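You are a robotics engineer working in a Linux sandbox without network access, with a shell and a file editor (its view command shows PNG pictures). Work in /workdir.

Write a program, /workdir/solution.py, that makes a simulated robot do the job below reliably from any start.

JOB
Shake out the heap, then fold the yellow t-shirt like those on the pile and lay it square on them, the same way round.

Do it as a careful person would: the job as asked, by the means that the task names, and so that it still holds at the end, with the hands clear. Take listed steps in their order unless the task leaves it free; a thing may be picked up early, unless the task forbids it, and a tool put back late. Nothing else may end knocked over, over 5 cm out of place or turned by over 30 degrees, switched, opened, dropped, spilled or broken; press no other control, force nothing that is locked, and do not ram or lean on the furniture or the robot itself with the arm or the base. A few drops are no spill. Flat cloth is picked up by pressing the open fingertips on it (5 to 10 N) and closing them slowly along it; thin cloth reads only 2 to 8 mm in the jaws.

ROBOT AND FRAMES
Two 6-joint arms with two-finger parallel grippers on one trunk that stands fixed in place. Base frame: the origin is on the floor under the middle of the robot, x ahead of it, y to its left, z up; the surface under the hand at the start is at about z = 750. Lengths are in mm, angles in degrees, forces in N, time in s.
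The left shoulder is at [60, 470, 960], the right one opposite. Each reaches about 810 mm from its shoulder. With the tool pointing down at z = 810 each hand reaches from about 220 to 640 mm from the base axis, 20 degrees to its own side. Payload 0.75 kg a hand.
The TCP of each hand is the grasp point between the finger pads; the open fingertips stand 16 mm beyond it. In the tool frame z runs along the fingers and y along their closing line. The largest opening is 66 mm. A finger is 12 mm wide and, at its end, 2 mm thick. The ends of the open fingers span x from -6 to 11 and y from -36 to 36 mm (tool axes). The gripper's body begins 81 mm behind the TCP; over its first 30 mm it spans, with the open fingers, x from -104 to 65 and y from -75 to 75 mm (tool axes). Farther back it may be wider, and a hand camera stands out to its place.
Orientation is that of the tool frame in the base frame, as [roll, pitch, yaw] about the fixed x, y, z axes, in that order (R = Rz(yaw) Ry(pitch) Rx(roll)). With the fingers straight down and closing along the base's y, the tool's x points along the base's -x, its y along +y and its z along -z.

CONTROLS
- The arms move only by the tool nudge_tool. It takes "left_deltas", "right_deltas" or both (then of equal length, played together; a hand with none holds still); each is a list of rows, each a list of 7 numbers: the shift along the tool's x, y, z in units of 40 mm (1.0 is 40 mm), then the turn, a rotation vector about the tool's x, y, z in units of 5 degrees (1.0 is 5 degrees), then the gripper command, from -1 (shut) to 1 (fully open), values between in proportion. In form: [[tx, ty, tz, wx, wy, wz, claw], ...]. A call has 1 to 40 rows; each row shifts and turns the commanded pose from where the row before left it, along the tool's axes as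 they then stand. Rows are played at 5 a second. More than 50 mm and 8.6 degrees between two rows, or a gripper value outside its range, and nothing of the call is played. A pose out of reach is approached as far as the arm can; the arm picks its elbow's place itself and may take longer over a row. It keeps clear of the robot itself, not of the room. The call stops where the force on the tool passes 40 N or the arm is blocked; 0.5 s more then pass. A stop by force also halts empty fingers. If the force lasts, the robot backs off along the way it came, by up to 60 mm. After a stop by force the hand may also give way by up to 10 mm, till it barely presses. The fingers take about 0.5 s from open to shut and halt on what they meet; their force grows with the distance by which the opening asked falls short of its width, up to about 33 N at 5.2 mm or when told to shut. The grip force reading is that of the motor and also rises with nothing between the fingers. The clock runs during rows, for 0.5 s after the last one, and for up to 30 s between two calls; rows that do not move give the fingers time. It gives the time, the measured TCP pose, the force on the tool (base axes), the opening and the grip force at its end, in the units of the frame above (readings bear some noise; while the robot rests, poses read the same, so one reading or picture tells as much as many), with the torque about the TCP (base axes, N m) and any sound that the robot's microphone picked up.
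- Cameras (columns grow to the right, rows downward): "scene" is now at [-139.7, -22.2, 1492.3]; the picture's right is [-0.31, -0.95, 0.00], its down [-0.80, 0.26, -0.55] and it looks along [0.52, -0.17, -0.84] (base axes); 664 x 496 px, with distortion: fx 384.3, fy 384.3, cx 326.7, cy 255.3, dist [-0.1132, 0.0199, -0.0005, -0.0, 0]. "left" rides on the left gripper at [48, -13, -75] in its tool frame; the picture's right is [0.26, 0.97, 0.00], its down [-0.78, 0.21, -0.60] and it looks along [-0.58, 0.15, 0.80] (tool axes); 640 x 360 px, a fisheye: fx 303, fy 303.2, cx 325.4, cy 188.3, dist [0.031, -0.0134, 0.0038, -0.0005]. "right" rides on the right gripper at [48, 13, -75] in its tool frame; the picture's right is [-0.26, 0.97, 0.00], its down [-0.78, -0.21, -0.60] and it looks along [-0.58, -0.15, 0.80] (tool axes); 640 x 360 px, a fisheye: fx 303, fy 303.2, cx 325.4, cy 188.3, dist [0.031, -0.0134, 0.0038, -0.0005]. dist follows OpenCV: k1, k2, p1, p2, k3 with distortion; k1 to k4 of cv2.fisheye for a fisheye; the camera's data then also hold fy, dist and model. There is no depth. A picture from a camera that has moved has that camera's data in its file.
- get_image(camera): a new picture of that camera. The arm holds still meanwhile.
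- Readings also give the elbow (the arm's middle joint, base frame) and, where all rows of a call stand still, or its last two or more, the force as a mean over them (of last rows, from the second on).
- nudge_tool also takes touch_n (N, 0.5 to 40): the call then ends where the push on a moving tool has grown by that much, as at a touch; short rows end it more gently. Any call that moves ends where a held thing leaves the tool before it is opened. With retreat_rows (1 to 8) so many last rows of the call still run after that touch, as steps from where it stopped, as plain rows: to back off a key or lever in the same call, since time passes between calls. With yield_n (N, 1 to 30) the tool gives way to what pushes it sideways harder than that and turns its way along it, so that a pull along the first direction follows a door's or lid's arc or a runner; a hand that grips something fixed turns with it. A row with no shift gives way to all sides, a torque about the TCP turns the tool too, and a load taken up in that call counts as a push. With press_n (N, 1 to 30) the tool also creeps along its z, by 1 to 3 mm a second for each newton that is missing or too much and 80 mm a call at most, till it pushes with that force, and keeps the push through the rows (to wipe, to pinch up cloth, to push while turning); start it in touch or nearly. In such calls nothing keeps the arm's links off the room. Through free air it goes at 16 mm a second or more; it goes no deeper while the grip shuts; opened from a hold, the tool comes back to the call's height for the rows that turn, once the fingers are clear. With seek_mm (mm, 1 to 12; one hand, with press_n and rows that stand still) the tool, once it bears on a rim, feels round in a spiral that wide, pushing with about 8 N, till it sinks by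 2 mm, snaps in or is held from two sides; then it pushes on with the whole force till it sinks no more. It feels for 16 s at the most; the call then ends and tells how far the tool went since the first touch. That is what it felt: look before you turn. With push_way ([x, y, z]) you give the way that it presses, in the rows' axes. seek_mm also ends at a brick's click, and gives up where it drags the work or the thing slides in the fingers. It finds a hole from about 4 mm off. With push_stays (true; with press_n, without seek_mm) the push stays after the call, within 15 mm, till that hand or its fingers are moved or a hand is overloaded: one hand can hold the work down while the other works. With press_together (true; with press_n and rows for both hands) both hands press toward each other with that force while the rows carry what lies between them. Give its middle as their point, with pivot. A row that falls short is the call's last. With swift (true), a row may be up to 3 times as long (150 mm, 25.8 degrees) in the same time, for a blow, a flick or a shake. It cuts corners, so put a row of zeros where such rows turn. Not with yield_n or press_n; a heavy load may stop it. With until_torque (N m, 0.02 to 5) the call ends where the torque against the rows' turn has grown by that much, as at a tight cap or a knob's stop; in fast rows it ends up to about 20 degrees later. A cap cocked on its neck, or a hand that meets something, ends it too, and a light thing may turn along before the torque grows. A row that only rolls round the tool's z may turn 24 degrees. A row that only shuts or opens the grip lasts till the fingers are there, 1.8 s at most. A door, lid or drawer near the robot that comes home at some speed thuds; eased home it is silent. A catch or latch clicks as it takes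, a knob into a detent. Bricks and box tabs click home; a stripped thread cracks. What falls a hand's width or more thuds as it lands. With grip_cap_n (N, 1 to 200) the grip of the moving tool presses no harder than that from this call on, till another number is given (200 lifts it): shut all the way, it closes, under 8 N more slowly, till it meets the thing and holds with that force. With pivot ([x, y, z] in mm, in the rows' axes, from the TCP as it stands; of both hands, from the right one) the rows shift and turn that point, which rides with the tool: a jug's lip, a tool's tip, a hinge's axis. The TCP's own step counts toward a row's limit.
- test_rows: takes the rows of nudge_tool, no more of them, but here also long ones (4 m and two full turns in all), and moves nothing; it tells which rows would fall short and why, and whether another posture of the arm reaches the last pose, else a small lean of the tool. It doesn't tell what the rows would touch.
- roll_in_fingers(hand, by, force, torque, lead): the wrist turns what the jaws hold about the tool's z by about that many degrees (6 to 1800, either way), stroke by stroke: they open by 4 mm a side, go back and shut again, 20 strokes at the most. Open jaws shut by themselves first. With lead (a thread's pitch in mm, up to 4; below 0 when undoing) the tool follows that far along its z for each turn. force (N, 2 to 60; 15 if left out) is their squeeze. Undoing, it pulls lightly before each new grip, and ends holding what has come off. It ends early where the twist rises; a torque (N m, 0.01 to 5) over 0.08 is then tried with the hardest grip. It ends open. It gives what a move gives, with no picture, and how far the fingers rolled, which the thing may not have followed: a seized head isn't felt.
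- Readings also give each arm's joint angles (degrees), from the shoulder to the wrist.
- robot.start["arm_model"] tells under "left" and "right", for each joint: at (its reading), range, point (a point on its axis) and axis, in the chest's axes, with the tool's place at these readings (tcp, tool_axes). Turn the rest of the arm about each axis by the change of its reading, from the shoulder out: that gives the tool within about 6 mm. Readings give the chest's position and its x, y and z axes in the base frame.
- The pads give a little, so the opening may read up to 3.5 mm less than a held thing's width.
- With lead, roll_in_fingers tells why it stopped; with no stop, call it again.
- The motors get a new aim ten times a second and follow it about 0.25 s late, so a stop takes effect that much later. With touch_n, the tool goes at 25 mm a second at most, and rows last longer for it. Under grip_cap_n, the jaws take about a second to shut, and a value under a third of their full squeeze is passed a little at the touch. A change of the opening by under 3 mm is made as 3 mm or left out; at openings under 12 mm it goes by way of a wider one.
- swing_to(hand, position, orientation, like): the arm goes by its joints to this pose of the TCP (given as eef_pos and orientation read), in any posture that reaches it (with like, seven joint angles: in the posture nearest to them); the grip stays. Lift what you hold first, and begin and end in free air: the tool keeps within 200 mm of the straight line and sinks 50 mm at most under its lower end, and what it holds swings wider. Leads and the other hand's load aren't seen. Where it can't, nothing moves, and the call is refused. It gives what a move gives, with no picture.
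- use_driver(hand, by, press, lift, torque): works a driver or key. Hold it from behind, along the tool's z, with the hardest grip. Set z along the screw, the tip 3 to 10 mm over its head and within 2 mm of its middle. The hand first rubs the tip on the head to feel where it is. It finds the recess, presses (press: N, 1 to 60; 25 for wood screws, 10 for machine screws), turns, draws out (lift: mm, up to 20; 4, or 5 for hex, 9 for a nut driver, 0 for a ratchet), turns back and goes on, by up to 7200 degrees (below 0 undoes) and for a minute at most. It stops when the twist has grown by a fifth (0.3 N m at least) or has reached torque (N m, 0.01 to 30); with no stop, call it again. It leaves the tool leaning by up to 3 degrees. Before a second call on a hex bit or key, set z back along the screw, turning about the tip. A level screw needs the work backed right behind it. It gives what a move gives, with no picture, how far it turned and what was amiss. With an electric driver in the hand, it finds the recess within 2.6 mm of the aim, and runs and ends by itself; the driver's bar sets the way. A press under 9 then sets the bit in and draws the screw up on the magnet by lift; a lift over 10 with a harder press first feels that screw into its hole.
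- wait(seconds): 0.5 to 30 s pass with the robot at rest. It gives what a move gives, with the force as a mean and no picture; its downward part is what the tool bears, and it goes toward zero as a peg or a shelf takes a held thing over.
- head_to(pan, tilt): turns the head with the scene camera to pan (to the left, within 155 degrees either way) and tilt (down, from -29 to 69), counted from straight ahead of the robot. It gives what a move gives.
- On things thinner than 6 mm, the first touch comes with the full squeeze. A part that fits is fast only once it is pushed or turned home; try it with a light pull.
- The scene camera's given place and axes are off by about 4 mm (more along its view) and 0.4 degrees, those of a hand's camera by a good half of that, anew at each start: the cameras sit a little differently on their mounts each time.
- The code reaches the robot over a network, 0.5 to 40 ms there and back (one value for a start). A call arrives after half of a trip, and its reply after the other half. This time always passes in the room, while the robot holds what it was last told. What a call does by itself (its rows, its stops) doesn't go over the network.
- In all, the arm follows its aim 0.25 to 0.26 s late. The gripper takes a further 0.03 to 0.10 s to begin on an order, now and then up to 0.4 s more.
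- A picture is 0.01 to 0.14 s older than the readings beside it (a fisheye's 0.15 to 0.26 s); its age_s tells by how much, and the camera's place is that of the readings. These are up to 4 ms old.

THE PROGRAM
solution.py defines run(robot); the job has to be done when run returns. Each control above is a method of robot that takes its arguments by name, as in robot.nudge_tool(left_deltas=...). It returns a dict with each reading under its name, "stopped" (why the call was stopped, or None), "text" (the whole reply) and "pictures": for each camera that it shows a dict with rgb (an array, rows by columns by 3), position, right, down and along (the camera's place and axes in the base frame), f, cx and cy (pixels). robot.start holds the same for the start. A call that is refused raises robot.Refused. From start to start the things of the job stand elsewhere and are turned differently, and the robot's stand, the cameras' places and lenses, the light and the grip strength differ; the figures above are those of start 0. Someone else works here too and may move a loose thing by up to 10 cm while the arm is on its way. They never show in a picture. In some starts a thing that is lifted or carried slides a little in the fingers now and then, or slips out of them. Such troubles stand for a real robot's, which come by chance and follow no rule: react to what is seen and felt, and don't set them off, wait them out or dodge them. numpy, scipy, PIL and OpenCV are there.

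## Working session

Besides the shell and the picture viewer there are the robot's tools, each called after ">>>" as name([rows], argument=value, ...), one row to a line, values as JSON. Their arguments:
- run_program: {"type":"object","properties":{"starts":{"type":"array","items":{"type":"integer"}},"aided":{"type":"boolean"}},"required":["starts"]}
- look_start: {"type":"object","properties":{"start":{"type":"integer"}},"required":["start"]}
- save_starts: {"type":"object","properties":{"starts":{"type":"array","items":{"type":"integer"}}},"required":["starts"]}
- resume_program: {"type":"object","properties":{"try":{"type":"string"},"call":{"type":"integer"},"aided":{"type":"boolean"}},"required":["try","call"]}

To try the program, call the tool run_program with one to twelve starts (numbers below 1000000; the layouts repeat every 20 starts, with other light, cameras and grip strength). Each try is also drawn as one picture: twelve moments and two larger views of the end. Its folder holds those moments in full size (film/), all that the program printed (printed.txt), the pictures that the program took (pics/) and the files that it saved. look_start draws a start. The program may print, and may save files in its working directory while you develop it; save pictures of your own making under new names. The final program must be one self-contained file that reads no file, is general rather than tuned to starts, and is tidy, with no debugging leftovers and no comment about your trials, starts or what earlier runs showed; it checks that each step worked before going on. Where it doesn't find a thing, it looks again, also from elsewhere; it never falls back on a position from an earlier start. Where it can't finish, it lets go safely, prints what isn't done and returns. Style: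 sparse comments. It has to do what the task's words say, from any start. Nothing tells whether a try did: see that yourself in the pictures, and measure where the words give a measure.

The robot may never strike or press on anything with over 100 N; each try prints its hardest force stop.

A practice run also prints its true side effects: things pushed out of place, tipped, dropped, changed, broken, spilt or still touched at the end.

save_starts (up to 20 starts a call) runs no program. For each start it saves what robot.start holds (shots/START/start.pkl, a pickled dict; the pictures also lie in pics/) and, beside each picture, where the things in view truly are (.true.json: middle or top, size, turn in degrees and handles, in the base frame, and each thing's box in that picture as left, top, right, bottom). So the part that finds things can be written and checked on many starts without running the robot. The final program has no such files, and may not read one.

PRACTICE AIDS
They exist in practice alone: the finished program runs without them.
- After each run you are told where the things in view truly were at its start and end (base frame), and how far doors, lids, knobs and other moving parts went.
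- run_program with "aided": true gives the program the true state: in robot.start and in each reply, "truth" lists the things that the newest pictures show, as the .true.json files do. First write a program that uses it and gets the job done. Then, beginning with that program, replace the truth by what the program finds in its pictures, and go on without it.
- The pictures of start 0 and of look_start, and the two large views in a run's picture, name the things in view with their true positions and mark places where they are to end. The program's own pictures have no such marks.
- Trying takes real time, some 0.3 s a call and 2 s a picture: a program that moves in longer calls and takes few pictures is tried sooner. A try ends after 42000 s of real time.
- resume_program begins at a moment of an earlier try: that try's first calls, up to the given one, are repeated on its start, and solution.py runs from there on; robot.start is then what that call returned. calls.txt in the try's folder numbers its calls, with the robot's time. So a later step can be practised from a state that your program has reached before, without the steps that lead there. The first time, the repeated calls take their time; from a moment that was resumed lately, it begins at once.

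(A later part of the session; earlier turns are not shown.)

```bash
cd /workdir; cat m/d_job.py | head -520
```

```text
# ---------------------------------------------------------------- the job

def pair(middle, half, z, pitch, a=0):
    return {h: outward(h, v3(middle + SIDE[h] * half * dirv(a + 90), z), pitch) for h in HANDS}


def other(h):
    return HANDS[h == 'left']


def at_packet(h, a, side=0):
    """The orientation in which a hand holds the fold of a packet with heading a."""
    return tool(a - SIDE[h] * 90, 35 + 7 * SIDE[h], SIDE[h] * side)


def within_reach(tips, shift=0):
    return all(distance(h, p + offset + shift) < 730 for h, (p, _, offset) in tips.items())


def lies_flat(C, origin, a, lenient):
    """Whether an outline is that of a spread shirt in its place."""
    (u, v), area = local(C, origin, a), cv2.contourArea(C.astype(np.float32))
    hem = half_width(u, v, -20) + half_width(u, -v, -20)
    print('flat', area / 1000, hem, u.min(), origin, a)  #D
    smooth = area > 131000 and hem > 288 or lenient and area > 124000
    return smooth and u.min() < -400 and abs(a) < 10 and np.linalg.norm(origin - HEM) < 40


class Job:
    def __init__(self, robot):
        self.robot, self.arms = robot, Arms(robot)
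        self.board = self.slider = self.pic = self.mask = None
        self.thick, self.pushed, self.laid, self.doubted = 8, False, False, False

    def survey(self, thick=8):
        """Finds the board and the shirt with the hands out of the way, turning the head if one is missing."""
        for pan in (None, -20, 20, 0):
            if pan is not None:
                self.robot.head_to(pan=pan, tilt=50)
            pic = self.arms.picture()
            board = find_board(pic, self.board)
            print('board', board, 'true', self.robot.true('shirt board'))  #D
            if board is None:
                continue
            self.board = board
            if not self.slider or not self.pushed and astray(board, self.slider.home) > .3:
                self.slider = Slider(table_mask(pic), board)
            if self.laid:
                self.pic, self.mask = pic, np.zeros(GRID.shape[:2], np.uint8)
                return None
            if shirt_mask(pic, board, TABLE).any():
                return self.look(thick, pic)
        raise Trouble('the shirt or the pile is not in sight')

    def look(self, thick, pic=None):
        self.pic, self.thick = pic or self.arms.picture(), thick
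        self.mask = shirt_mask(self.pic, self.board, TABLE + thick / 2)
        if not self.mask.any():
            raise Trouble('the shirt is not in sight')
        return outline(self.mask)

    # -- the board

    def slide_board(self, goal):
        """Pushes the board stroke by stroke as long as that serves the slider's goal."""
        failed = []
        self.survey(24)
        for _ in range(8):
            plans = (self.slider.plan(self.board, goal, clearance(ndi.minimum_filter(self.mask, size)), failed)
                     for size in (1, 19))
            K = next((K for K in plans if K is not None), None)
            if K is None:
                return
            print('goal', goal.__name__, self.slider.home, 'plan', K[0].round(), K[-1].round(), 'off', off_radial(K[0]))  #D
            before, self.pushed = self.board, True
            stroke(self.arms, K)
            self.survey(24)
            failed = failed + [K[0]] if astray(self.board, before) < .15 else []

    def bring_near(self):
        self.slide_board(Slider.near)
        if stretch_of_left(self.board) > 815:
            raise Trouble('the pile could not be brought within reach of both hands')

    def push_back(self):
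        if self.pushed:
            self.slide_board(Slider.back)
            if astray(self.board, self.slider.home) > .9:
                raise Trouble('the pile is not back in its place')

    def to_board(self, p):
        return (abs(np.array(local(p, self.board[:2], self.board[2]))) - BOARD).max()

    # -- gripping

    def hover(self, targets, opening, gap):
        self.arms.move(*[{h: fit(h, v3(p, z) - gap * R[:, 2], R, opening) for h, (p, R) in targets.items()}
                         for z in (855, TABLE + 20 + gap / 3)], {})

    def line_up(self, targets, opening, aside=0):
        """Hovers over the targets (hand: place, orientation) and corrects them by the hands' cameras."""
        self.hover({h: (p + aside, R) for h, (p, R) in targets.items()}, opening, 60)
        fixed = {}
        for h, (p, R) in targets.items():
            pic = self.arms.picture(h)
            edge = edge_points(self.pic, self.mask, self.thick, pic['position'])
            off = hand_offset(pic, self.arms.pose(h)[0], *edge)
            print('   align', h, off)  #D
            if off is None:
                if not self.doubted:
                    self.doubted = True
                    raise Trouble('the shirt is not where it was seen')
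                off = np.zeros(6)
            fixed[h] = p - off[:2], rot(off[3:] * [1, 1, 0], -1) @ R
        return fixed

    def pinch(self, targets, opening, level):
        """Presses the open fingertips on the cloth and closes them along it."""
        arms, down, slope = self.arms, {}, {}
        for h, (p, R) in targets.items():
            R = fit(h, v3(p, 742), R)[1]
            slope[h] = abs(R[2, 1]) / 2 + .02
            down[h] = v3(p, level + slope[h] * opening), R, opening
        arms.move({h: (p + [0, 0, 28], R, w) for h, (p, R, w) in down.items()}, dict(down, step=20), touching=True)
        for before, after in ((opening, 16), (16, 0)):
            arms.press(targets)
            closing = {h: by((0, 0, -2 - slope[h] * (before - after)), after) for h in targets}
            arms.move(dict(closing, rows=1 + (before - after) // 16), touching=True)
        arms.move(each(by((0, 0, 2), 0), targets))

    def take(self, targets, inward, opening, level=750, dip=2, shift=8, least=.6):
        """Pinches edges with both hands; one that caught too little tries again. Returns where they took hold."""
        targets, empty = {h: (p, dipped(R, inward[h], dip)) for h, (p, R) in targets.items()}, list(targets)
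        for tilt in (4, 4, -10, 0):
            self.pinch({h: targets[h] for h in empty}, opening, level)
            empty = [h for h in empty if self.arms.width(h) <= least]
            if not empty:
                return {h: p for h, (p, _) in targets.items()}
            print('   RETRY', empty)  #D
            self.arms.move(each(by((0, 0, 14), 20), empty), each(by((0, 0, 30), opening), empty))
            for h in empty:
                targets[h] = targets[h][0] + shift * inward[h], dipped(targets[h][1], inward[h], tilt)
        raise Trouble('the fingers caught no cloth')

    def take_tips(self, tips, opening, z, pitch=15):
        """tips gives each hand a point of the outline, the way it points and the grip's offset from it."""
        targets = {h: (p + offset, outward(h, v3(p + offset, 742), pitch)[1]) for h, (p, _, offset) in tips.items()}
        inward = {h: offset / np.linalg.norm(offset) for h, (_, _, offset) in tips.items()}
        self.hover(targets, 50, 24)
        for h, (p, way, offset) in tips.items():
            tip = find_tip(self.arms.picture(h), p, way, z)
            print('   tip', h, p, tip)  #D
            if tip is None:
                raise Trouble('the shirt is not where it was seen')
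            targets[h] = tip + offset + np.clip(36 - self.to_board(p + offset), 0, 24) * inward[h], targets[h][1]
        self.take(targets, inward, opening, dip=3)
        self.arms.move(each(by((0, 0, 90)), tips))
        self.still_held(tips)

    def still_held(self, hands=HANDS):
        if not all(self.arms.holds(h) for h in hands):
            raise Trouble('the cloth slipped from a hand')

    def stretch(self, middle, z, pitch, slack, span):
        """Lifts the cloth and moves the hands apart, more slowly near the expected span, till it holds them back."""
        arms = self.arms
        half = min(np.linalg.norm(arms.aim['left'][0] - arms.aim['right'][0]) / 2 + slack, span / 2 - 10)
        arms.move(pair(middle, half, z, pitch))
        while half < 290:
            half += np.clip(span / 2 - half, 11, 30)
            arms.move(pair(middle, half, z, pitch))
            self.still_held()
            pull = (arms.lag('right') - arms.lag('left'))[1]
            if pull > 15:
                return half - (pull - 8) / 2
        return half

    def set_down(self):
        """Lays down whatever the hands hold, drawn out on the middle of the table, and clears them."""
        arms = self.arms
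        holding = [h for h in HANDS if arms.holds(h)]
        lifted = any(arms.aim[h][0][2] > 870 for h in holding)
        if lifted and len(holding) == 1:
            h = holding[0]
            arms.withdraw([other(h)])
            arms.move({h: outward(h, (480 - SIDE[h] * 50, -100, 1230), 55)}, {}, {},
                      {h: outward(h, (360 + SIDE[h] * 60, 260 + SIDE[h] * 55, 800), 10)})
        elif lifted:
            half = np.linalg.norm(arms.aim['left'][0] - arms.aim['right'][0]) / 2
            arms.move(pair((540, 40), half, 1130, 50), pair((300, 40), half, 800, 35))
        arms.withdraw()

    def twice(self, step, *args):
        try:
            return step(*args)
        except Trouble as trouble:
            print('Trying again:', trouble)
            print(traceback.format_exc())  #D
            self.set_down()
            if self.laid and step == self.turn_onto_pile:
                return None
        return step(*args)

    # -- spreading

    def draw_in(self, tips):
        """Picks the cloth up with the nearer hand alone and draws it out across the middle of the table."""
        h = min(HANDS, key=lambda h: distance(h, tips[h][0]))
        p, way, offset = tips[h]
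        self.take_tips({h: (p, way, 2 * offset)}, 40, TABLE + 8)
        self.arms.move({h: by((0, 0, 60))})
        self.set_down()

    def tug(self, tips, shift):
        """Drags the cloth along the table by one end."""
        self.take_tips(tips, 36, TABLE + 8)
        self.arms.move(each(by(v3(shift, 15)), tips), each(by(v3(-shift)), tips), each(by((0, 0, -50)), tips))
        self.arms.withdraw()

    def hang(self, tips, slack=20, span=440):
        """Stretches the cloth between two points and lays it down with the lower edge away from the robot."""
        arms, y = self.arms, HEM[1] + 65
        self.take_tips(tips, 36, TABLE + 8)
        half = self.stretch((480, y), 1200, 55, slack, span)
        arms.move(pair((620, y), half, 1100, 55), pair((290, y), half, 790, 0))
        self.still_held()
        arms.move(each(by(opening=40)), each(by((0, 0, 25), back=50)), each(by((0, 0, 45))))
        arms.park()

    def shake_by_hem(self, tips):
        """Shakes the shirt by the corners of its hem and draws it out flat, hem away from the robot."""
        arms = self.arms
        self.take_tips(tips, 38, TABLE + 3)
        half = self.stretch(HEM - [270, 0], 1230, 45, -10, 284) - 4

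        def at(u, z, pitch=30):
            return pair(HEM + [u, 0], half, z, pitch)
        arms.move(*[leg for z in (1300, 1190, 1300, 1190) for leg in (at(-270, z, 45), {})], at(-270, 1240, 45), swift=True)
        arms.move(at(-420, 1200), {}, at(-380, 1120), at(-60, 830), at(0, 768))
        self.still_held()
        arms.move(each(by(opening=24)), each(by((22, 0, 8))), each(by((0, 0, 60), back=20)))
        arms.park()

    def ways_to_hem(self, C, origin, a, face_up):
        """The steps that lead to shaking the shirt by the hem that is in sight."""
        shares = hem_corners(C, a, face_up)
        if not shares:
            return {'side': (self.hang, side_points(C, origin, a), -10, 230)}
        end = opposite_end(C, shares[0])
        (_, way, _), = end.values()
        for pull in range(0, 200, 10):
            for corners in shares:
                if within_reach(corners, pull * way):
                    return {'tug': (self.tug, end, (pull + 15) * way)} if pull else {'hem': (self.shake_by_hem, corners)}
        return {}

    def spread(self):
        """Works on the shirt till it lies flat on its front, hem away from the robot, and returns its frame."""
        done, failed = [None], 0
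        for _ in range(30):
            self.slide_board(Slider.aside)
            C, area, last = outline(self.mask), self.mask.sum() * RES ** 2, done[-1]
            score, a = find_hem(C)
            print('hem', score * 100, a, 'area', area / 1000)  #D
            options = {'ends': (self.hang, far_ends(C)), 'alone': (self.draw_in, far_ends(C))}
            if score > (.4 if last == 'hem' and abs(a) < 15 else .6 if last == 'tug' else .8) and area > 72000:
                C = self.look(8, self.pic)
                origin, a = strip_frame(C, a, (30, 180))
                face_up = last == 'side' or len(motif(self.pic, TABLE + 4, origin - 270 * dirv(a), 90)) > 400
                if not face_up and lies_flat(C, origin, a, done.count('sleeves') > 1):
                    return origin, a
                options = {**self.ways_to_hem(C, origin, a, face_up), **options}
                if last == 'hem' and not face_up and local(C, origin, a)[0].min() < -380 and abs(a) < 25:
                    options = {'sleeves': (self.hang, sleeve_tips(C, origin, a)), **options}
            elif last == 'ends':
                options = {'third': (self.hang, third_corner(C)), **options}
            names = [name for name, (_, tips, *_) in options.items()
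                     if name == 'alone' or within_reach(tips) and done[-3:] != [name] * 3]
            name = names[failed // 2 % len(names)]
            print('choice', name, names)  #D
            try:
                options[name][0](*options[name][1:])
                done, failed = done + [name], 0
            except Trouble as trouble:
                print('Trying again:', trouble)
                print(traceback.format_exc())  #D
                failed += 1
                self.set_down()
        raise Trouble('the shirt would not lie flat')

    # -- folding

    def edge(self, h, origin, a):
        """The shirt's heading and its outline along that heading and out toward the hand's side."""
        C = self.look(8)
        a = heading(origin - collar(C, origin, a))
        u, v = local(C, origin, a)
        print('measure', a, [round(half_width(u, s * v, t)) for t in (-35, -120, -215, -290, -330, -385) for s in (1, -1)])  #D
        if abs(np.percentile(u, 92)) > 30 or u.min() > -385:
            raise Trouble('the shirt no longer lies straight')
        return a, u, SIDE[h] * v

    def turn_in(self, side, a, grips):
        """Turns in the edge on one side; grips gives hands a place on it, the way to go and how high to lift."""
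        arms, n = self.arms, SIDE[side] * dirv(a + 90)
        pitches, targets = np.array([tool(a, t) for t in range(41)]), {}
        for h, (p, way, _) in grips.items():
            upright = pitches[reachable(h, v3(p + way, 770), pitches).argmax()]
            targets[h] = p, upright if h == side else outward(h, v3(p, 742))[1]
        targets = self.line_up(targets, 32)
        G = self.take(targets, each(-n), 32)

        def at(h, f, rise, z):
            p = v3(G[h] + f * grips[h][1], z + rise * grips[h][2])
            return fit(h, p, targets[h][1]) if h == side else outward(h, p, 22)
        arms.move(*[dict({h: at(h, *point) for h in grips}, step=30)
                    for point in ((.12, .6, 752), (.4, 1, 755), (.7, .95, 755), (1, 0, 768))])
        across = [h for h in grips if h != side]
        arms.move(each(by(opening=22), grips), each(by(v3(-15 * n, 12)), across), each(by(v3(-25 * n, 35)), across),
                  {h: by(v3(-28 * n, 5 if h == side else 30)) for h in grips}, {side: by((0, 0, 80))})
        arms.park()

    def fold_side(self, side, origin, a):
        """Folds one side in: the hand of that side takes the hem's corner, the other one the sleeve."""
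        a, u, v = self.edge(side, origin, a)
        e, n, near = dirv(a), SIDE[side] * dirv(a + 90), other(side)
        hem, sleeve = half_width(u, v, -35) - 4, min(half_width(u, v, -330) - 12, 218)
        if min(hem, sleeve) > 125:
            p = origin - 330 * e + sleeve * n
            while sleeve > 150 and (distance(near, p) > 728 or self.to_board(p) < 14):
                sleeve, p = sleeve - 2, p - 2 * n
            width = hem + 4 + half_width(u, -v, -35)
            way = 121 if width > 275 else np.clip(2 * (width - 176), 112, 135)
            print('fold', side, hem, sleeve, width, way)  #D
            self.turn_in(side, a, {side: (origin - 30 * e + hem * n, 8 * e - way * n, .48 * way),
                                   near: (p, (201 - 1.72 * sleeve) * n, .65 * (sleeve - 84))})

    def tuck_in(self, side, origin, a):
        """Turns in what still stands out on one side, and returns the shirt's heading."""
        for _ in range(3):
            a, u, v = self.edge(side, origin, a)
            width, at = max((half_width(u, v, at), at) for at in (-30, *range(-350, -269, 10)))
            if width < 106:
                break
            n = SIDE[side] * dirv(a + 90)
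            print('tuck', side, width, at)  #D
            self.turn_in(side, a, {side: (origin + at * dirv(a) + (width - 6) * n, -max(2 * width - 190, 42 if at == -30 else width - 44) * n,
                                          max(.8 * (width - 100), 24))})
        return a

    def fold_half(self, a, want=225, opening=44):
        """Carries the hem up to the shoulders, turning the hands over with it."""
        arms = self.arms
        C = self.look(14)
        origin, a = strip_frame(C, a)
        (e, n), (u, v) = axes(a), local(C, origin, a)
        print('strip', origin, a, [round(half_width(u, s * v, t)) for t in (-28, -120, -215, -310, -385) for s in (1, -1)])  #D
        if u.min() > -380 or abs(v).max() > 140:
            raise Trouble('the shirt does not lie in a strip')
        targets = {h: (origin - 28 * e + SIDE[h] * (half_width(u, SIDE[h] * v, -28) + 7 - opening / 2) * n, sideways(h, a, 18, 180))
                   for h in HANDS}
        G = self.take(self.line_up(targets, opening, -25 * e), {h: -SIDE[h] * n for h in HANDS}, opening, 758, dip=0, shift=4)

        def at(u, z, tilt, roll):
            return dict({h: fit(h, v3(G[h] + (u + 28) * e, z), sideways(h, a, tilt, roll)) for h in HANDS}, step=36)
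        arms.move(at(-28, 810, 25, 170), at(-28, 925, 45, 120))
        self.still_held()
        u, v = local(self.look(14), origin, a)
        top = u[abs(v) < 62].min()
        hem = top + 54
        arms.move(at(hem * .4, 905, 50, 90), at(hem * .78, 860, 45, 55), at(hem * .96, 815, 40, 40), at(hem, 783, 36, 36))
        for _ in range(2):
            self.still_held()
            u, v = local(self.look(30), origin, a)
            length = np.median(u[(abs(v) < 55) & (u > top + 150)]) - top
            print('top', top, 'length', length)  #D
            if abs(length - want) < 5:
                break
            hem += 1.5 * np.clip(want - length, -15, 15)
            arms.move(at(hem, 788, 36, 36), at(hem, 783, 36, 36))
        arms.move(each(by((0, 0, 5), 22), rows=2), dict({h: by(v3(SIDE[h] * 42 * n, 4)) for h in HANDS}, step=16),
                  each(by((0, 0, 60), back=30)))
        arms.park()
        return a

    def packet_is_neat(self, a):
        C = self.look(24)
        u, v = local(C, *packet_frame(C, a))
        widths = np.array([[half_width(u, s * v, at) for at in range(50, 200, 15)] for s in (1, -1)])
        print('neat', u.max() + 8, widths.round().astype(int).tolist())  #D
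        return 195 < u.max() + 8 < 262 and 60 < widths.min() and widths.max() < 125

    def errors_over_pile(self):
        """Holds the empty hands over the pile and finds with their cameras what to add to their aims there."""
        arms, errors = self.arms, {}

        def at(u, z):
            return {h: fit(h, v3(placed(self.board, np.array([[u, 67. * SIDE[h]]]))[0], z),
                           at_packet(h, self.board[2], 10), 0) for h in HANDS}
        arms.move({h: fit(h, (365, 70 * SIDE[h], 1000), at_packet(h, 0), 0) for h in HANDS}, at(60, 940), swift=True)
        arms.move(dict(at(-10, 862), step=24), {'rows': 4})
        for h in HANDS:
            pic = arms.picture(h)
            off = hand_offset(pic, arms.pose(h)[0], *pile_edges(self.board, pic['position']), (18, 18, 18, 6, 6, 6))
            print('over pile', h, None if off is None else np.r_[turned(off[:2], -self.board[2]), off[2:]])  #D
            errors[h] = np.zeros(3) if off is None or abs(off[:3]).max() > 35 else [0, 0, 2] - off[:3]
        arms.move(at(40, 940))
        arms.park()
        return errors

    def turn_onto_pile(self, a, opening=64):
        """Lifts the packet by its fold, lowers it behind the pile and draws it over the pile, chest up."""
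        over_pile = self.errors_over_pile()
        arms, C = self.arms, self.look(24)
        neck, a = packet_frame(C, a)
        (e, n), (u, v) = axes(a), local(C, neck, a)
        if not 180 < u.max() < 270:
            raise Trouble('the shirt no longer lies folded')
        seen = {}
        for h in HANDS:
            grip = np.median(u[(u > u.max() - 45) & (abs(SIDE[h] * v - 40) < 22)]) + 6 - opening / 2
            seen[h] = neck + grip * e + SIDE[h] * (half_width(u, SIDE[h] * v, grip - 11) - 24) * n
        targets = self.line_up({h: (seen[h], at_packet(h, a)) for h in HANDS}, opening)
        self.take(targets, each(-e), opening, 759, dip=4, shift=-5, least=4.8)
        error = {h: targets[h][0] - seen[h] for h in HANDS}
        held = {h: local(arms.pose(h)[0][:2] - error[h], neck - 8 * e, a) for h in HANDS}
        print('packet', neck, a, 'held', np.array([held[h] for h in HANDS]).ravel(), 'error', np.ravel(list(error.values())))  #D
        trim = {h: v3(error[h]) for h in HANDS}

        def at(frame, u, back, z, rise, side=0, opening=0):
            """back and rise count in lengths of the packet from the collar to each hand."""
            leg = {'step': 36}
            for h, (length, across) in held.items():
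                p = placed(frame, np.array([[u - back * length, across + 7 * SIDE[h]]]))[0]
                p, R, _ = fit(h, v3(p, z + rise * length) + trim[h], at_packet(h, frame[2], side))
                leg[h] = p + [0, 0, abs(R[2, 1]) * opening / 2], R, opening
            return leg

        def make_up():
            self.still_held()
            n = v3(dirv(self.board[2] + 90))
            squeeze = (arms.lag('left') - arms.lag('right')) @ n / 2
            trim.update({h: over_pile[h] + SIDE[h] * squeeze * n - arms.lag(h) for h in HANDS})

        def drawn(f):
            return at(pile, 134 + 11 * f, f, 740 + 84 * f, 1 - f, 18 - 12 * f)
        table, pile = np.r_[neck - 8 * e, a], self.board
        arms.move(*[at(table, 0, f - 1, z, rise) for f, z, rise in ((.02, 800, 0), (.25, 765, .65), (.6, 775, 1), (.6, 830, 1))])
        self.still_held()
        trim.update(over_pile)
        arms.move(at(pile + [0, 50, 0], 126, 0, 838, 1, 18), dict(at(pile, 126, 0, 825, 1, 18), step=12))
        moved = find_board(arms.picture(), self.board)
        print('at hang', moved, self.board)  #D
        if moved is not None and astray(moved, self.board) > .5:
            self.board = pile = moved
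            arms.move(at(pile, 126, 0, 825, 1, 18))
        arms.move(dict(at(pile, 134, 0, 770, 1, 18), step=20))
        arms.picture()  #D
        for way in ((0, .25), (.5, .75), (1,)):
            make_up()
            arms.move(*[dict(drawn(f), step=24) for f in way])
            arms.picture()  #D
        make_up()
        self.laid = True
        arms.move(dict(at(pile, 117, 1, 824, 0, 0, opening), rows=4))
        arms.picture()  #D
        arms.move(at(pile, 115, 1, 840, 0, 0, opening), dict(at(pile, 76, 1, 836, 0, 0, opening), step=16))
        arms.move(each(by((0, 0, 90))))
        arms.park()

    def pile_flaws(self):
        self.survey()
        R = tool(self.board[2] - 90, -16, 8)
        eye = v3(self.board[:2] + 50 * dirv(self.board[2] + 90), 1250)
        self.arms.move({'right': fit('right', eye - R @ [48, 13, -91], R, 66)}, {}, swift=True)
        pic = self.arms.picture('right')
        self.arms.park()
        return ', '.join(flaws(pic, self.board))

    def take_off_pile(self, h='right'):
        """Pinches the shirt by a shoulder and draws it out on the table again."""
        self.slide_board(Slider.aside)
        p = placed(self.board, np.array([[80., -40]]))[0]
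        above = outward(h, v3(p, 900), 10, 46)
        self.arms.move({h: above})
        self.take({h: (p, above[1])}, {h: -dirv(self.board[2])}, 46, 816, dip=0, shift=30)
        self.arms.move({h: outward(h, v3(p, 1180), 45)})
        self.laid = False
        self.set_down()

    def check_pile(self):
        found = self.pile_flaws() if self.laid else 'it is not on the pile'
        if found:
            raise Trouble('the shirt does not lie as it should: ' + found)

    def fold_and_lay(self):
        self.robot.head_to(pan=0, tilt=50)
        self.arms.park()
        self.survey(24)
        if read(self.slider.values[Slider.near], self.board) >= HOPELESS - .01:
            raise Trouble('the pile stands where it cannot be slid within reach of both hands')
        for last in (False, False, False, True):
            last = last or V.get('once')  #D
            origin, a = self.spread()
            try:
                for step in (self.fold_side, self.tuck_in):
                    for side in ('right', 'left'):
                        a = self.twice(step, side, origin, a) or a
                a = self.twice(self.fold_half, a)
                if self.packet_is_neat(a) or last:
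                    self.bring_near()
                    self.twice(self.turn_onto_pile, a)
                else:
                    print('Trying again: the fold is not neat')
                    self.twice(lambda: self.draw_in(end_corners(self.look(8), a + 180, 20)))
            except Trouble as trouble:
                if last:
                    raise
```

```bash
cd /workdir; sed -n '520,560p' m/d_job.py; cat m/c_push.py; cat m/b2_board.py
```

```text
                    raise
                print('Trying again:', trouble)
                print(traceback.format_exc())  #D
                self.set_down()
                self.laid = self.laid or not shirt_mask(self.arms.picture(), self.board, TABLE).any()
            if self.laid:
                found = not last and self.pile_flaws()
                if not found:
                    return
                print('Trying again:', found)
                self.twice(self.take_off_pile)


def run(robot):
    robot = Spy(robot)  #D
    job = Job(robot)
    for step in (job.fold_and_lay, job.push_back, job.check_pile):
        try:
            step()
        except (Trouble, robot.Refused) as trouble:
            print('Not done:', trouble)
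            print(traceback.format_exc())  #D
            try:
                job.set_down()
            except (Trouble, robot.Refused):
                job.arms.withdraw()
    inspect(job)  #D


# ---------------------------------------------------------------- sliding the board

RIM = np.array([(x, y) for x in (-1, -.5, 0, .5, 1) for y in (-1, -.5, 0, .5, 1) if max(abs(x), abs(y)) == 1]) * BOARD
FINGERS = np.array([(-24., -36), (-24, 0), (-24, 36)])
FIRST, SPACING = np.array([300., -555, -52.5]), np.array([15, 15, 7.5])
POSES = FIRST + SPACING * np.moveaxis(np.indices((19, 29, 15)), 0, -1)
HOPELESS = 30.
HEM = np.array([632., 5])
FLAT_SHIRT = np.array([(10, 165), (-270, 165), (-290, 205), (-430, 205),
                       (-430, -205), (-290, -205), (-270, -165), (10, -165)])
PACKET = np.array([(-110, 95), (-370, 95), (-370, -95), (-110, -95)])


def compose(p, d):
    return np.concatenate([placed(p, d[..., None, :2])[..., 0, :], p[..., 2:] + d[..., 2:]], -1)


def stroke_table():
    """Contact points with their edge's normal, and the board's motion every 10 mm, in the board's frame."""
    contacts, motions = [], []
    for edge in range(4):
        e, n = axes(90 * edge)
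        for along in np.linspace(-80, 80, 9):
            a = np.degrees(-along / 20000) * 10 * np.arange(28)
            contacts.append([*(along * n - BOARD[edge % 2] * e), 90 * edge])
            motions.append(np.column_stack([np.cumsum([[0, 0], *turned(10 * e, (a[1:] + a[:-1]) / 2)], 0), a]))
    return np.array(contacts)[:, None], np.array(motions)


CONTACTS, MOTIONS = stroke_table()


def clearance(mask):
    d = ndi.distance_transform_edt(mask == 0) * RES if mask.any() else np.full(mask.shape, 999.)

    def at(xy):
        c = np.round(to_px(xy)).astype(int)
        return d[c[..., 1].clip(0, d.shape[0] - 1), c[..., 0].clip(0, d.shape[1] - 1)]
    return at


def clearance_of(polygon):
    return clearance(cv2.fillPoly(np.zeros(GRID.shape[:2], np.uint8), [to_px(polygon).astype(np.int32)], 1))


def can_push(K, pitch):
    w = K[..., :2] - turned(np.array([WRIST * np.sin(np.radians(pitch)), 0]), K[..., 2]) - SHOULDER['right'][:2]
    z = TABLE + WRIST * np.cos(np.radians(pitch)) - SHOULDER['right'][2]
    d, ahead = np.sqrt((w ** 2).sum(-1) + z * z), np.cos(np.radians(K[..., 2]))
    return (d > 208) & (d < 574) & (K[..., 0] - (24 + 2.6 * pitch) * ahead > 256 - 20 * abs(ahead))


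def off_radial(K):
    return abs(wrap(K[..., 2] - heading(np.moveaxis(K[..., :2] - SHOULDER['right'][:2], -1, 0))))


def read(values, Q):
    index = ((Q - FIRST) / SPACING).reshape(-1, 3).T
    return ndi.map_coordinates(values, index, order=1, cval=HOPELESS).reshape(Q.shape[:-1])


def stretch_of_left(Q):
    """How far the left hand has to reach to lay the shirt on a board."""
    return distance('left', placed(Q, np.array([[140., 70], [-20, 70]]))).max(-1)


def astray(Q, home):
    """1 where a board would no longer count as in its place."""
    return np.maximum(np.linalg.norm(Q[..., :2] - home[:2], axis=-1) / 50, abs(Q[..., 2] - home[2]) / 30)


class Slider:
    """Plans the right hand's strokes that take the board aside, then within reach of both hands, then back home."""

    def __init__(self, table, home):
        self.home, self.on_table = home, clearance(1 - table)
        self.off_flat, self.off_packet = clearance_of(HEM + FLAT_SHIRT), clearance_of(HEM + PACKET)
        rim = placed(POSES, RIM)
        self.margin = np.minimum(15 + self.on_table(rim) - clearance(table)(rim), rim[..., 0] - 200).min(-1)
        Q, _, cost = self.strokes(POSES.reshape(-1, 3), 2)
        possible = np.nonzero(cost < np.inf)
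        start, end, cost = possible[0], Q[possible], cost[possible]
        self.values = {}
        for goal in (Slider.back, Slider.near, Slider.aside):
            best = self.values[goal] = np.minimum(goal(self, POSES), HOPELESS)
            for _ in range(4):
                np.minimum.at(best.reshape(-1), start, cost + read(ndi.gaussian_filter(best, .4), end))

    def back(self, Q):
        return (astray(Q, self.home) / .62) ** 4

    def near(self, Q):
        on_packet = np.maximum(12 - self.off_packet(placed(Q, RIM)).min(-1), 0)
        return read(self.values[Slider.back], Q) + (np.maximum(stretch_of_left(Q) - 765, 0) / 22) ** 2 + on_packet

    def aside(self, Q):
        return read(self.values[Slider.near], Q) + np.maximum(5 - self.off_flat(placed(Q, RIM)), 0).sum(-1)

    def strokes(self, poses, every):
        """The board's and the hand's poses along every stroke, and what it costs to go that far."""
        Q = compose(poses[..., None, None, :], MOTIONS[:, ::every])
        K = compose(Q, CONTACTS)
        margin = read(self.margin, Q)
        ok = (margin >= np.minimum(margin[..., :1], 0)) & (self.on_table(placed(K[..., :1, :], FINGERS)).min(-1) > 4)
        leaning, upright = (np.logical_and.accumulate(ok & can_push(K, pitch), -1) for pitch in (14, 0))
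        # Pushed straight away from the shoulder, the fingertips dive and jam on the table.
        off = np.minimum.accumulate(off_radial(K) + np.minimum(np.arange(K.shape[-2]) * every, 8), -1)
        cost = np.where(leaning, 1, 1.5) + np.maximum(80 - off, 0) / 5
        return Q, K, np.where((leaning | upright) & (off > 73), cost, np.inf)

    def plan(self, pose, goal, off_cloth, failed):
        """The hand's poses along the best stroke that begins unlike the failed ones, or None if staying is as good."""
        Q, K, cost = self.strokes(pose, 1)
        room = off_cloth(placed(Q, RIM)).min(-1)
        free = (room >= min(room[0, 0], 10)) & (off_cloth(placed(K[:, :1], FINGERS)).min(-1) > 14)
        for k in failed:
            free &= np.linalg.norm(K[:, :1, :2] - k[:2], axis=-1) > 30
        cost += read(ndi.gaussian_filter(self.values[goal], .4), Q)
        cost = np.where(np.logical_and.accumulate(free, 1), cost, np.inf)[:, 2:]
        i, j = np.unravel_index(cost.argmin(), cost.shape)
        return K[i, :j + 3] if cost[i, j] < min(goal(self, pose), HOPELESS) else None


def stroke(arms, K, h='right'):
    """Pushes the board's edge with both fingertips along the poses K."""
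    pitch = 14 if can_push(K, 14).all() else 0
    flip, way = rot([0, 0, 1], 180 * (off_radial(K[0]) > 95)), dirv(K[-1, 2])

    def at(k, back, z):
        pose = v3(k[:2] - back * dirv(k[2]), z), tool(k[2], pitch) @ flip, 66
        return {h: fit(h, *pose)} if z > 850 else {h: pose, 'step': 46 if z > 770 else 25}
    arms.move(at(K[0], 24, 900), at(K[0], 24, 790), {}, at(K[0], 24, 753), touching=True)
    if arms.pose(h)[0][2] < 761:
        z = 753 + np.clip(.4 * (arms.state[h + '_contact_force'][2] - 4), 0, 4) * (off_radial(K[0]) < 85)
        back = 3 + np.clip((off_radial(K[-1]) - 110) / 5, 0, 8)
        arms.move(at(K[0], 24, z), *[at(k, back, z) for k in [*K[:-1:2], K[-1]]], {}, touching=True)
        behind = np.clip(-arms.lag(h)[:2] @ way, 0, 20)
        if behind > 4:
            arms.move(at(K[-1], back - behind, z), touching=True)
    arms.move({h: by(v3(-22 * way, 8))}, {h: by(v3(-10 * way, 170))})
    arms.park()


BOARD, FOLDED = np.array([130., 120.]), np.array([114.5, 94.5])
PILE_OUTLINE = np.array([(-93, 87, 791), (-106, 76, 791), (-110, 0, 794), (-107, -84, 791), (-90, -89, 796),
                         (88, -91, 793), (102, -57, 785), (111, -51, 786), (101, -16, 782), (100, 20, 784),
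                         (110, 52, 784), (103, 58, 786), (88, 91, 790)], float)


def lookup(im, xy):
    px = to_px(xy)
    return ndi.map_coordinates(im, [px[..., 1], px[..., 0]], order=1)


def ring(inset, count=24):
    t, (hu, hv) = np.linspace(-1, 1, count), BOARD - inset
    return np.concatenate([np.column_stack(np.broadcast_arrays(u * hu, v * hv))
                           for u, v in ((t, 1), (t, -1), (1, t), (-1, t))])


def placed(poses, points):
    return poses[..., None, :2] + turned(points, poses[..., None, 2])


def around(pose, shifts, turns):
    return pose + np.stack(np.meshgrid(shifts, shifts, turns), -1).reshape(-1, 3)


def slate_band(im):
    """Where the board's slate face shows beside cloth, and the cloth."""
    r, g, b = im[..., 0], im[..., 1], im[..., 2]
    slate = (r > .2) & (r < .6) & (b > .93 * r) & (g > np.where(r > .3, .97, 1.04) * r) & (abs(g - b) < .1 * g)
    cloth = ndi.binary_fill_holes(yellow(im)).astype(np.float32)
    return cv2.blur((slate & (GRID[..., 0] > 215)) * cv2.dilate(cloth, np.ones((31, 31), np.uint8)), (5, 5)), cloth


def fit_board(im, band, pose, reach=5):
    """The pose near the given one that best shows a slate face in a light rim, and how well."""
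    for step, count in ((3, reach), (1, 5)):
        near = around(pose, step * np.arange(-count, count + 1.), step * np.arange(-2, 2.1, .5))
        face = placed(near, ring(10))
        rise = (lookup(im[..., 0], placed(near, ring(2.5))) - lookup(im[..., 0], face)).clip(-.1, .35)
        rim = (lookup(band, face) * (rise + .1)).mean(-1)
        pose = near[rim.argmax()]
    return pose, rim.max()


def find_board(pic, last=None):
    """Middle and collar heading of the pile's board, or None."""
    im, top = top_view(pic, TABLE + 12), top_view(pic, PILE_TOP - 6)
    band, cloth = slate_band(im)
    bare = cv2.blur((im[..., 2] > .6) * (1 - cloth), (5, 5))
    seeds = GRID[::5, ::5][((cv2.blur(cloth, (90, 90)) > .4) & (cv2.blur(band, (130, 130)) > .012))[::5, ::5]]
    poses = np.array([(*p, a) for p in seeds for a in range(0, 90, 6)]).reshape(-1, 3)
    score = (lookup(band - bare, placed(poses, ring(15, 12))) - lookup(band, placed(poses, ring(-5, 12)))).mean(-1)
    found = [(None, .08)]
    while len(poses) and score.max() > 0 and len(found) < 6:
        pose = poses[score.argmax()].copy()
        score[np.linalg.norm(poses[:, :2] - pose[:2], axis=1) < 60] = 0
        white = GRID[(top[..., 2] > .8 * top[..., 0]) & (np.linalg.norm(GRID - pose[:2], axis=-1) < 85)]
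        if last is None and len(white) < 200:
            continue
        far_end = heading(pose[:2] - white.mean(0)) if last is None else last[2]
        pose[2] = wrap(far_end + wrap(pose[2] - far_end, 90))
        found.append(fit_board(im, band, pose))
    return max(found, key=lambda fit: fit[1])[0]


def pile_edges(board, eye):
    """The rim of the pile's print and the part of its outline that faces away from eye, with normals off the cloth."""
    ways = dirv(np.arange(-130, 131, 8)).T
    P, N = [np.column_stack([[-58, 0] + 52.5 * ways, 795.5 - 4 * ways[:, 0]])], [-ways]
    for p, q in zip(PILE_OUTLINE, np.roll(PILE_OUTLINE, -1, 0)):
        normal, count = dirv(heading(q - p) - 90), int(np.linalg.norm(q - p) / 9) + 1
        if normal @ (p[:2] - local(eye[:2], board[:2], board[2])) > 0:
            P.append(p + (np.arange(count)[:, None] + .5) / count * (q - p))
            N.append(np.tile(normal, (count, 1)))
    P, N = np.vstack(P), turned(np.vstack(N), board[2])
    return np.column_stack([placed(board, P[:, :2]), P[:, 2]]), np.column_stack([N, 0 * P[:, 2]])


def find_collar(im, cloth, d):
    """The lowest point of the collar's seam, a dark arc, in a view with the coordinates d."""
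    shade = cv2.GaussianBlur(np.log(im[..., :2].sum(-1) + .02), (0, 0), 1.2)
    seam = cv2.morphologyEx(shade, cv2.MORPH_BLACKHAT, np.ones((9, 9))).clip(0, .1) * ndi.binary_erosion(cloth, iterations=3)
    v = np.linspace(-48, 48, 25)
    poses = np.stack(np.meshgrid(np.arange(35., 112, 2), np.arange(-56., 57, 2), [-4, 0, 4]), -1).reshape(-1, 3)
    arcs = np.array([placed(poses, np.column_stack([v ** 2 / flat, v])) for flat in (65, 80, 100)]) - d[0, 0]
    score = ndi.map_coordinates(seam, np.moveaxis(arcs, -1, 0), order=1).mean(-1).max(0)
    return poses[score.argmax(), :2]


def flaws(pic, board):
    """What is amiss with the shirt on the pile, in a hand's picture from above."""
    im = top_view(pic, TABLE + 12)
    seen = fit_board(im, slate_band(im)[0], board, 13)[0]
    d = np.dstack(np.mgrid[-170:171, -150:151]).astype(float)
    im = top_view(pic, PILE_TOP + 21, placed(seen + (board - seen) * [.15, .15, 0], d))
    cloth = yellow(im)
    labels = ndi.label(ndi.binary_opening(ndi.binary_fill_holes(cloth), np.ones((7, 7))))[0]
    whole = labels == max(labels[170, 150], 1)
    pale = ndi.label((cloth == 0) & (abs(d) < [100, 80]).all(-1) & (d[..., 0] < 45))[0]
    own, below = np.sort(np.r_[0, 0, np.bincount(pale.ravel())[1:]])[:-3:-1]
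    beyond, spike = [], []
    for axis in (0, 1):
        for sign in (1, -1):
            edge = np.where(whole, sign * d[..., axis], 0).max(axis)[abs(d[..., 1 - axis].mean(axis)) < FOLDED[1 - axis] - 10]
            beyond.append(edge.max() - FOLDED[axis])
            spike.append(edge.max() - np.percentile(edge, 70))
    collar = find_collar(im, cloth, d)
    print('looks', np.array(beyond), np.array(spike), own, below, collar, seen - board)  #D
    DEBUG[:] = [im, collar]  #D
    found = {'it stands over the pile': max(beyond) > 23,
             'something sticks out': spike[0] > 17 or max(spike[1:]) > 15,
             'it is short of the near edge': below > 1200,
             'it is not smooth': own < 6700,
             'its collar is off the middle': abs(collar[1]) > 28 or not 46 < collar[0] < 96}
    return [flaw for flaw, shown in found.items() if shown]
DEBUG = []  #D
```

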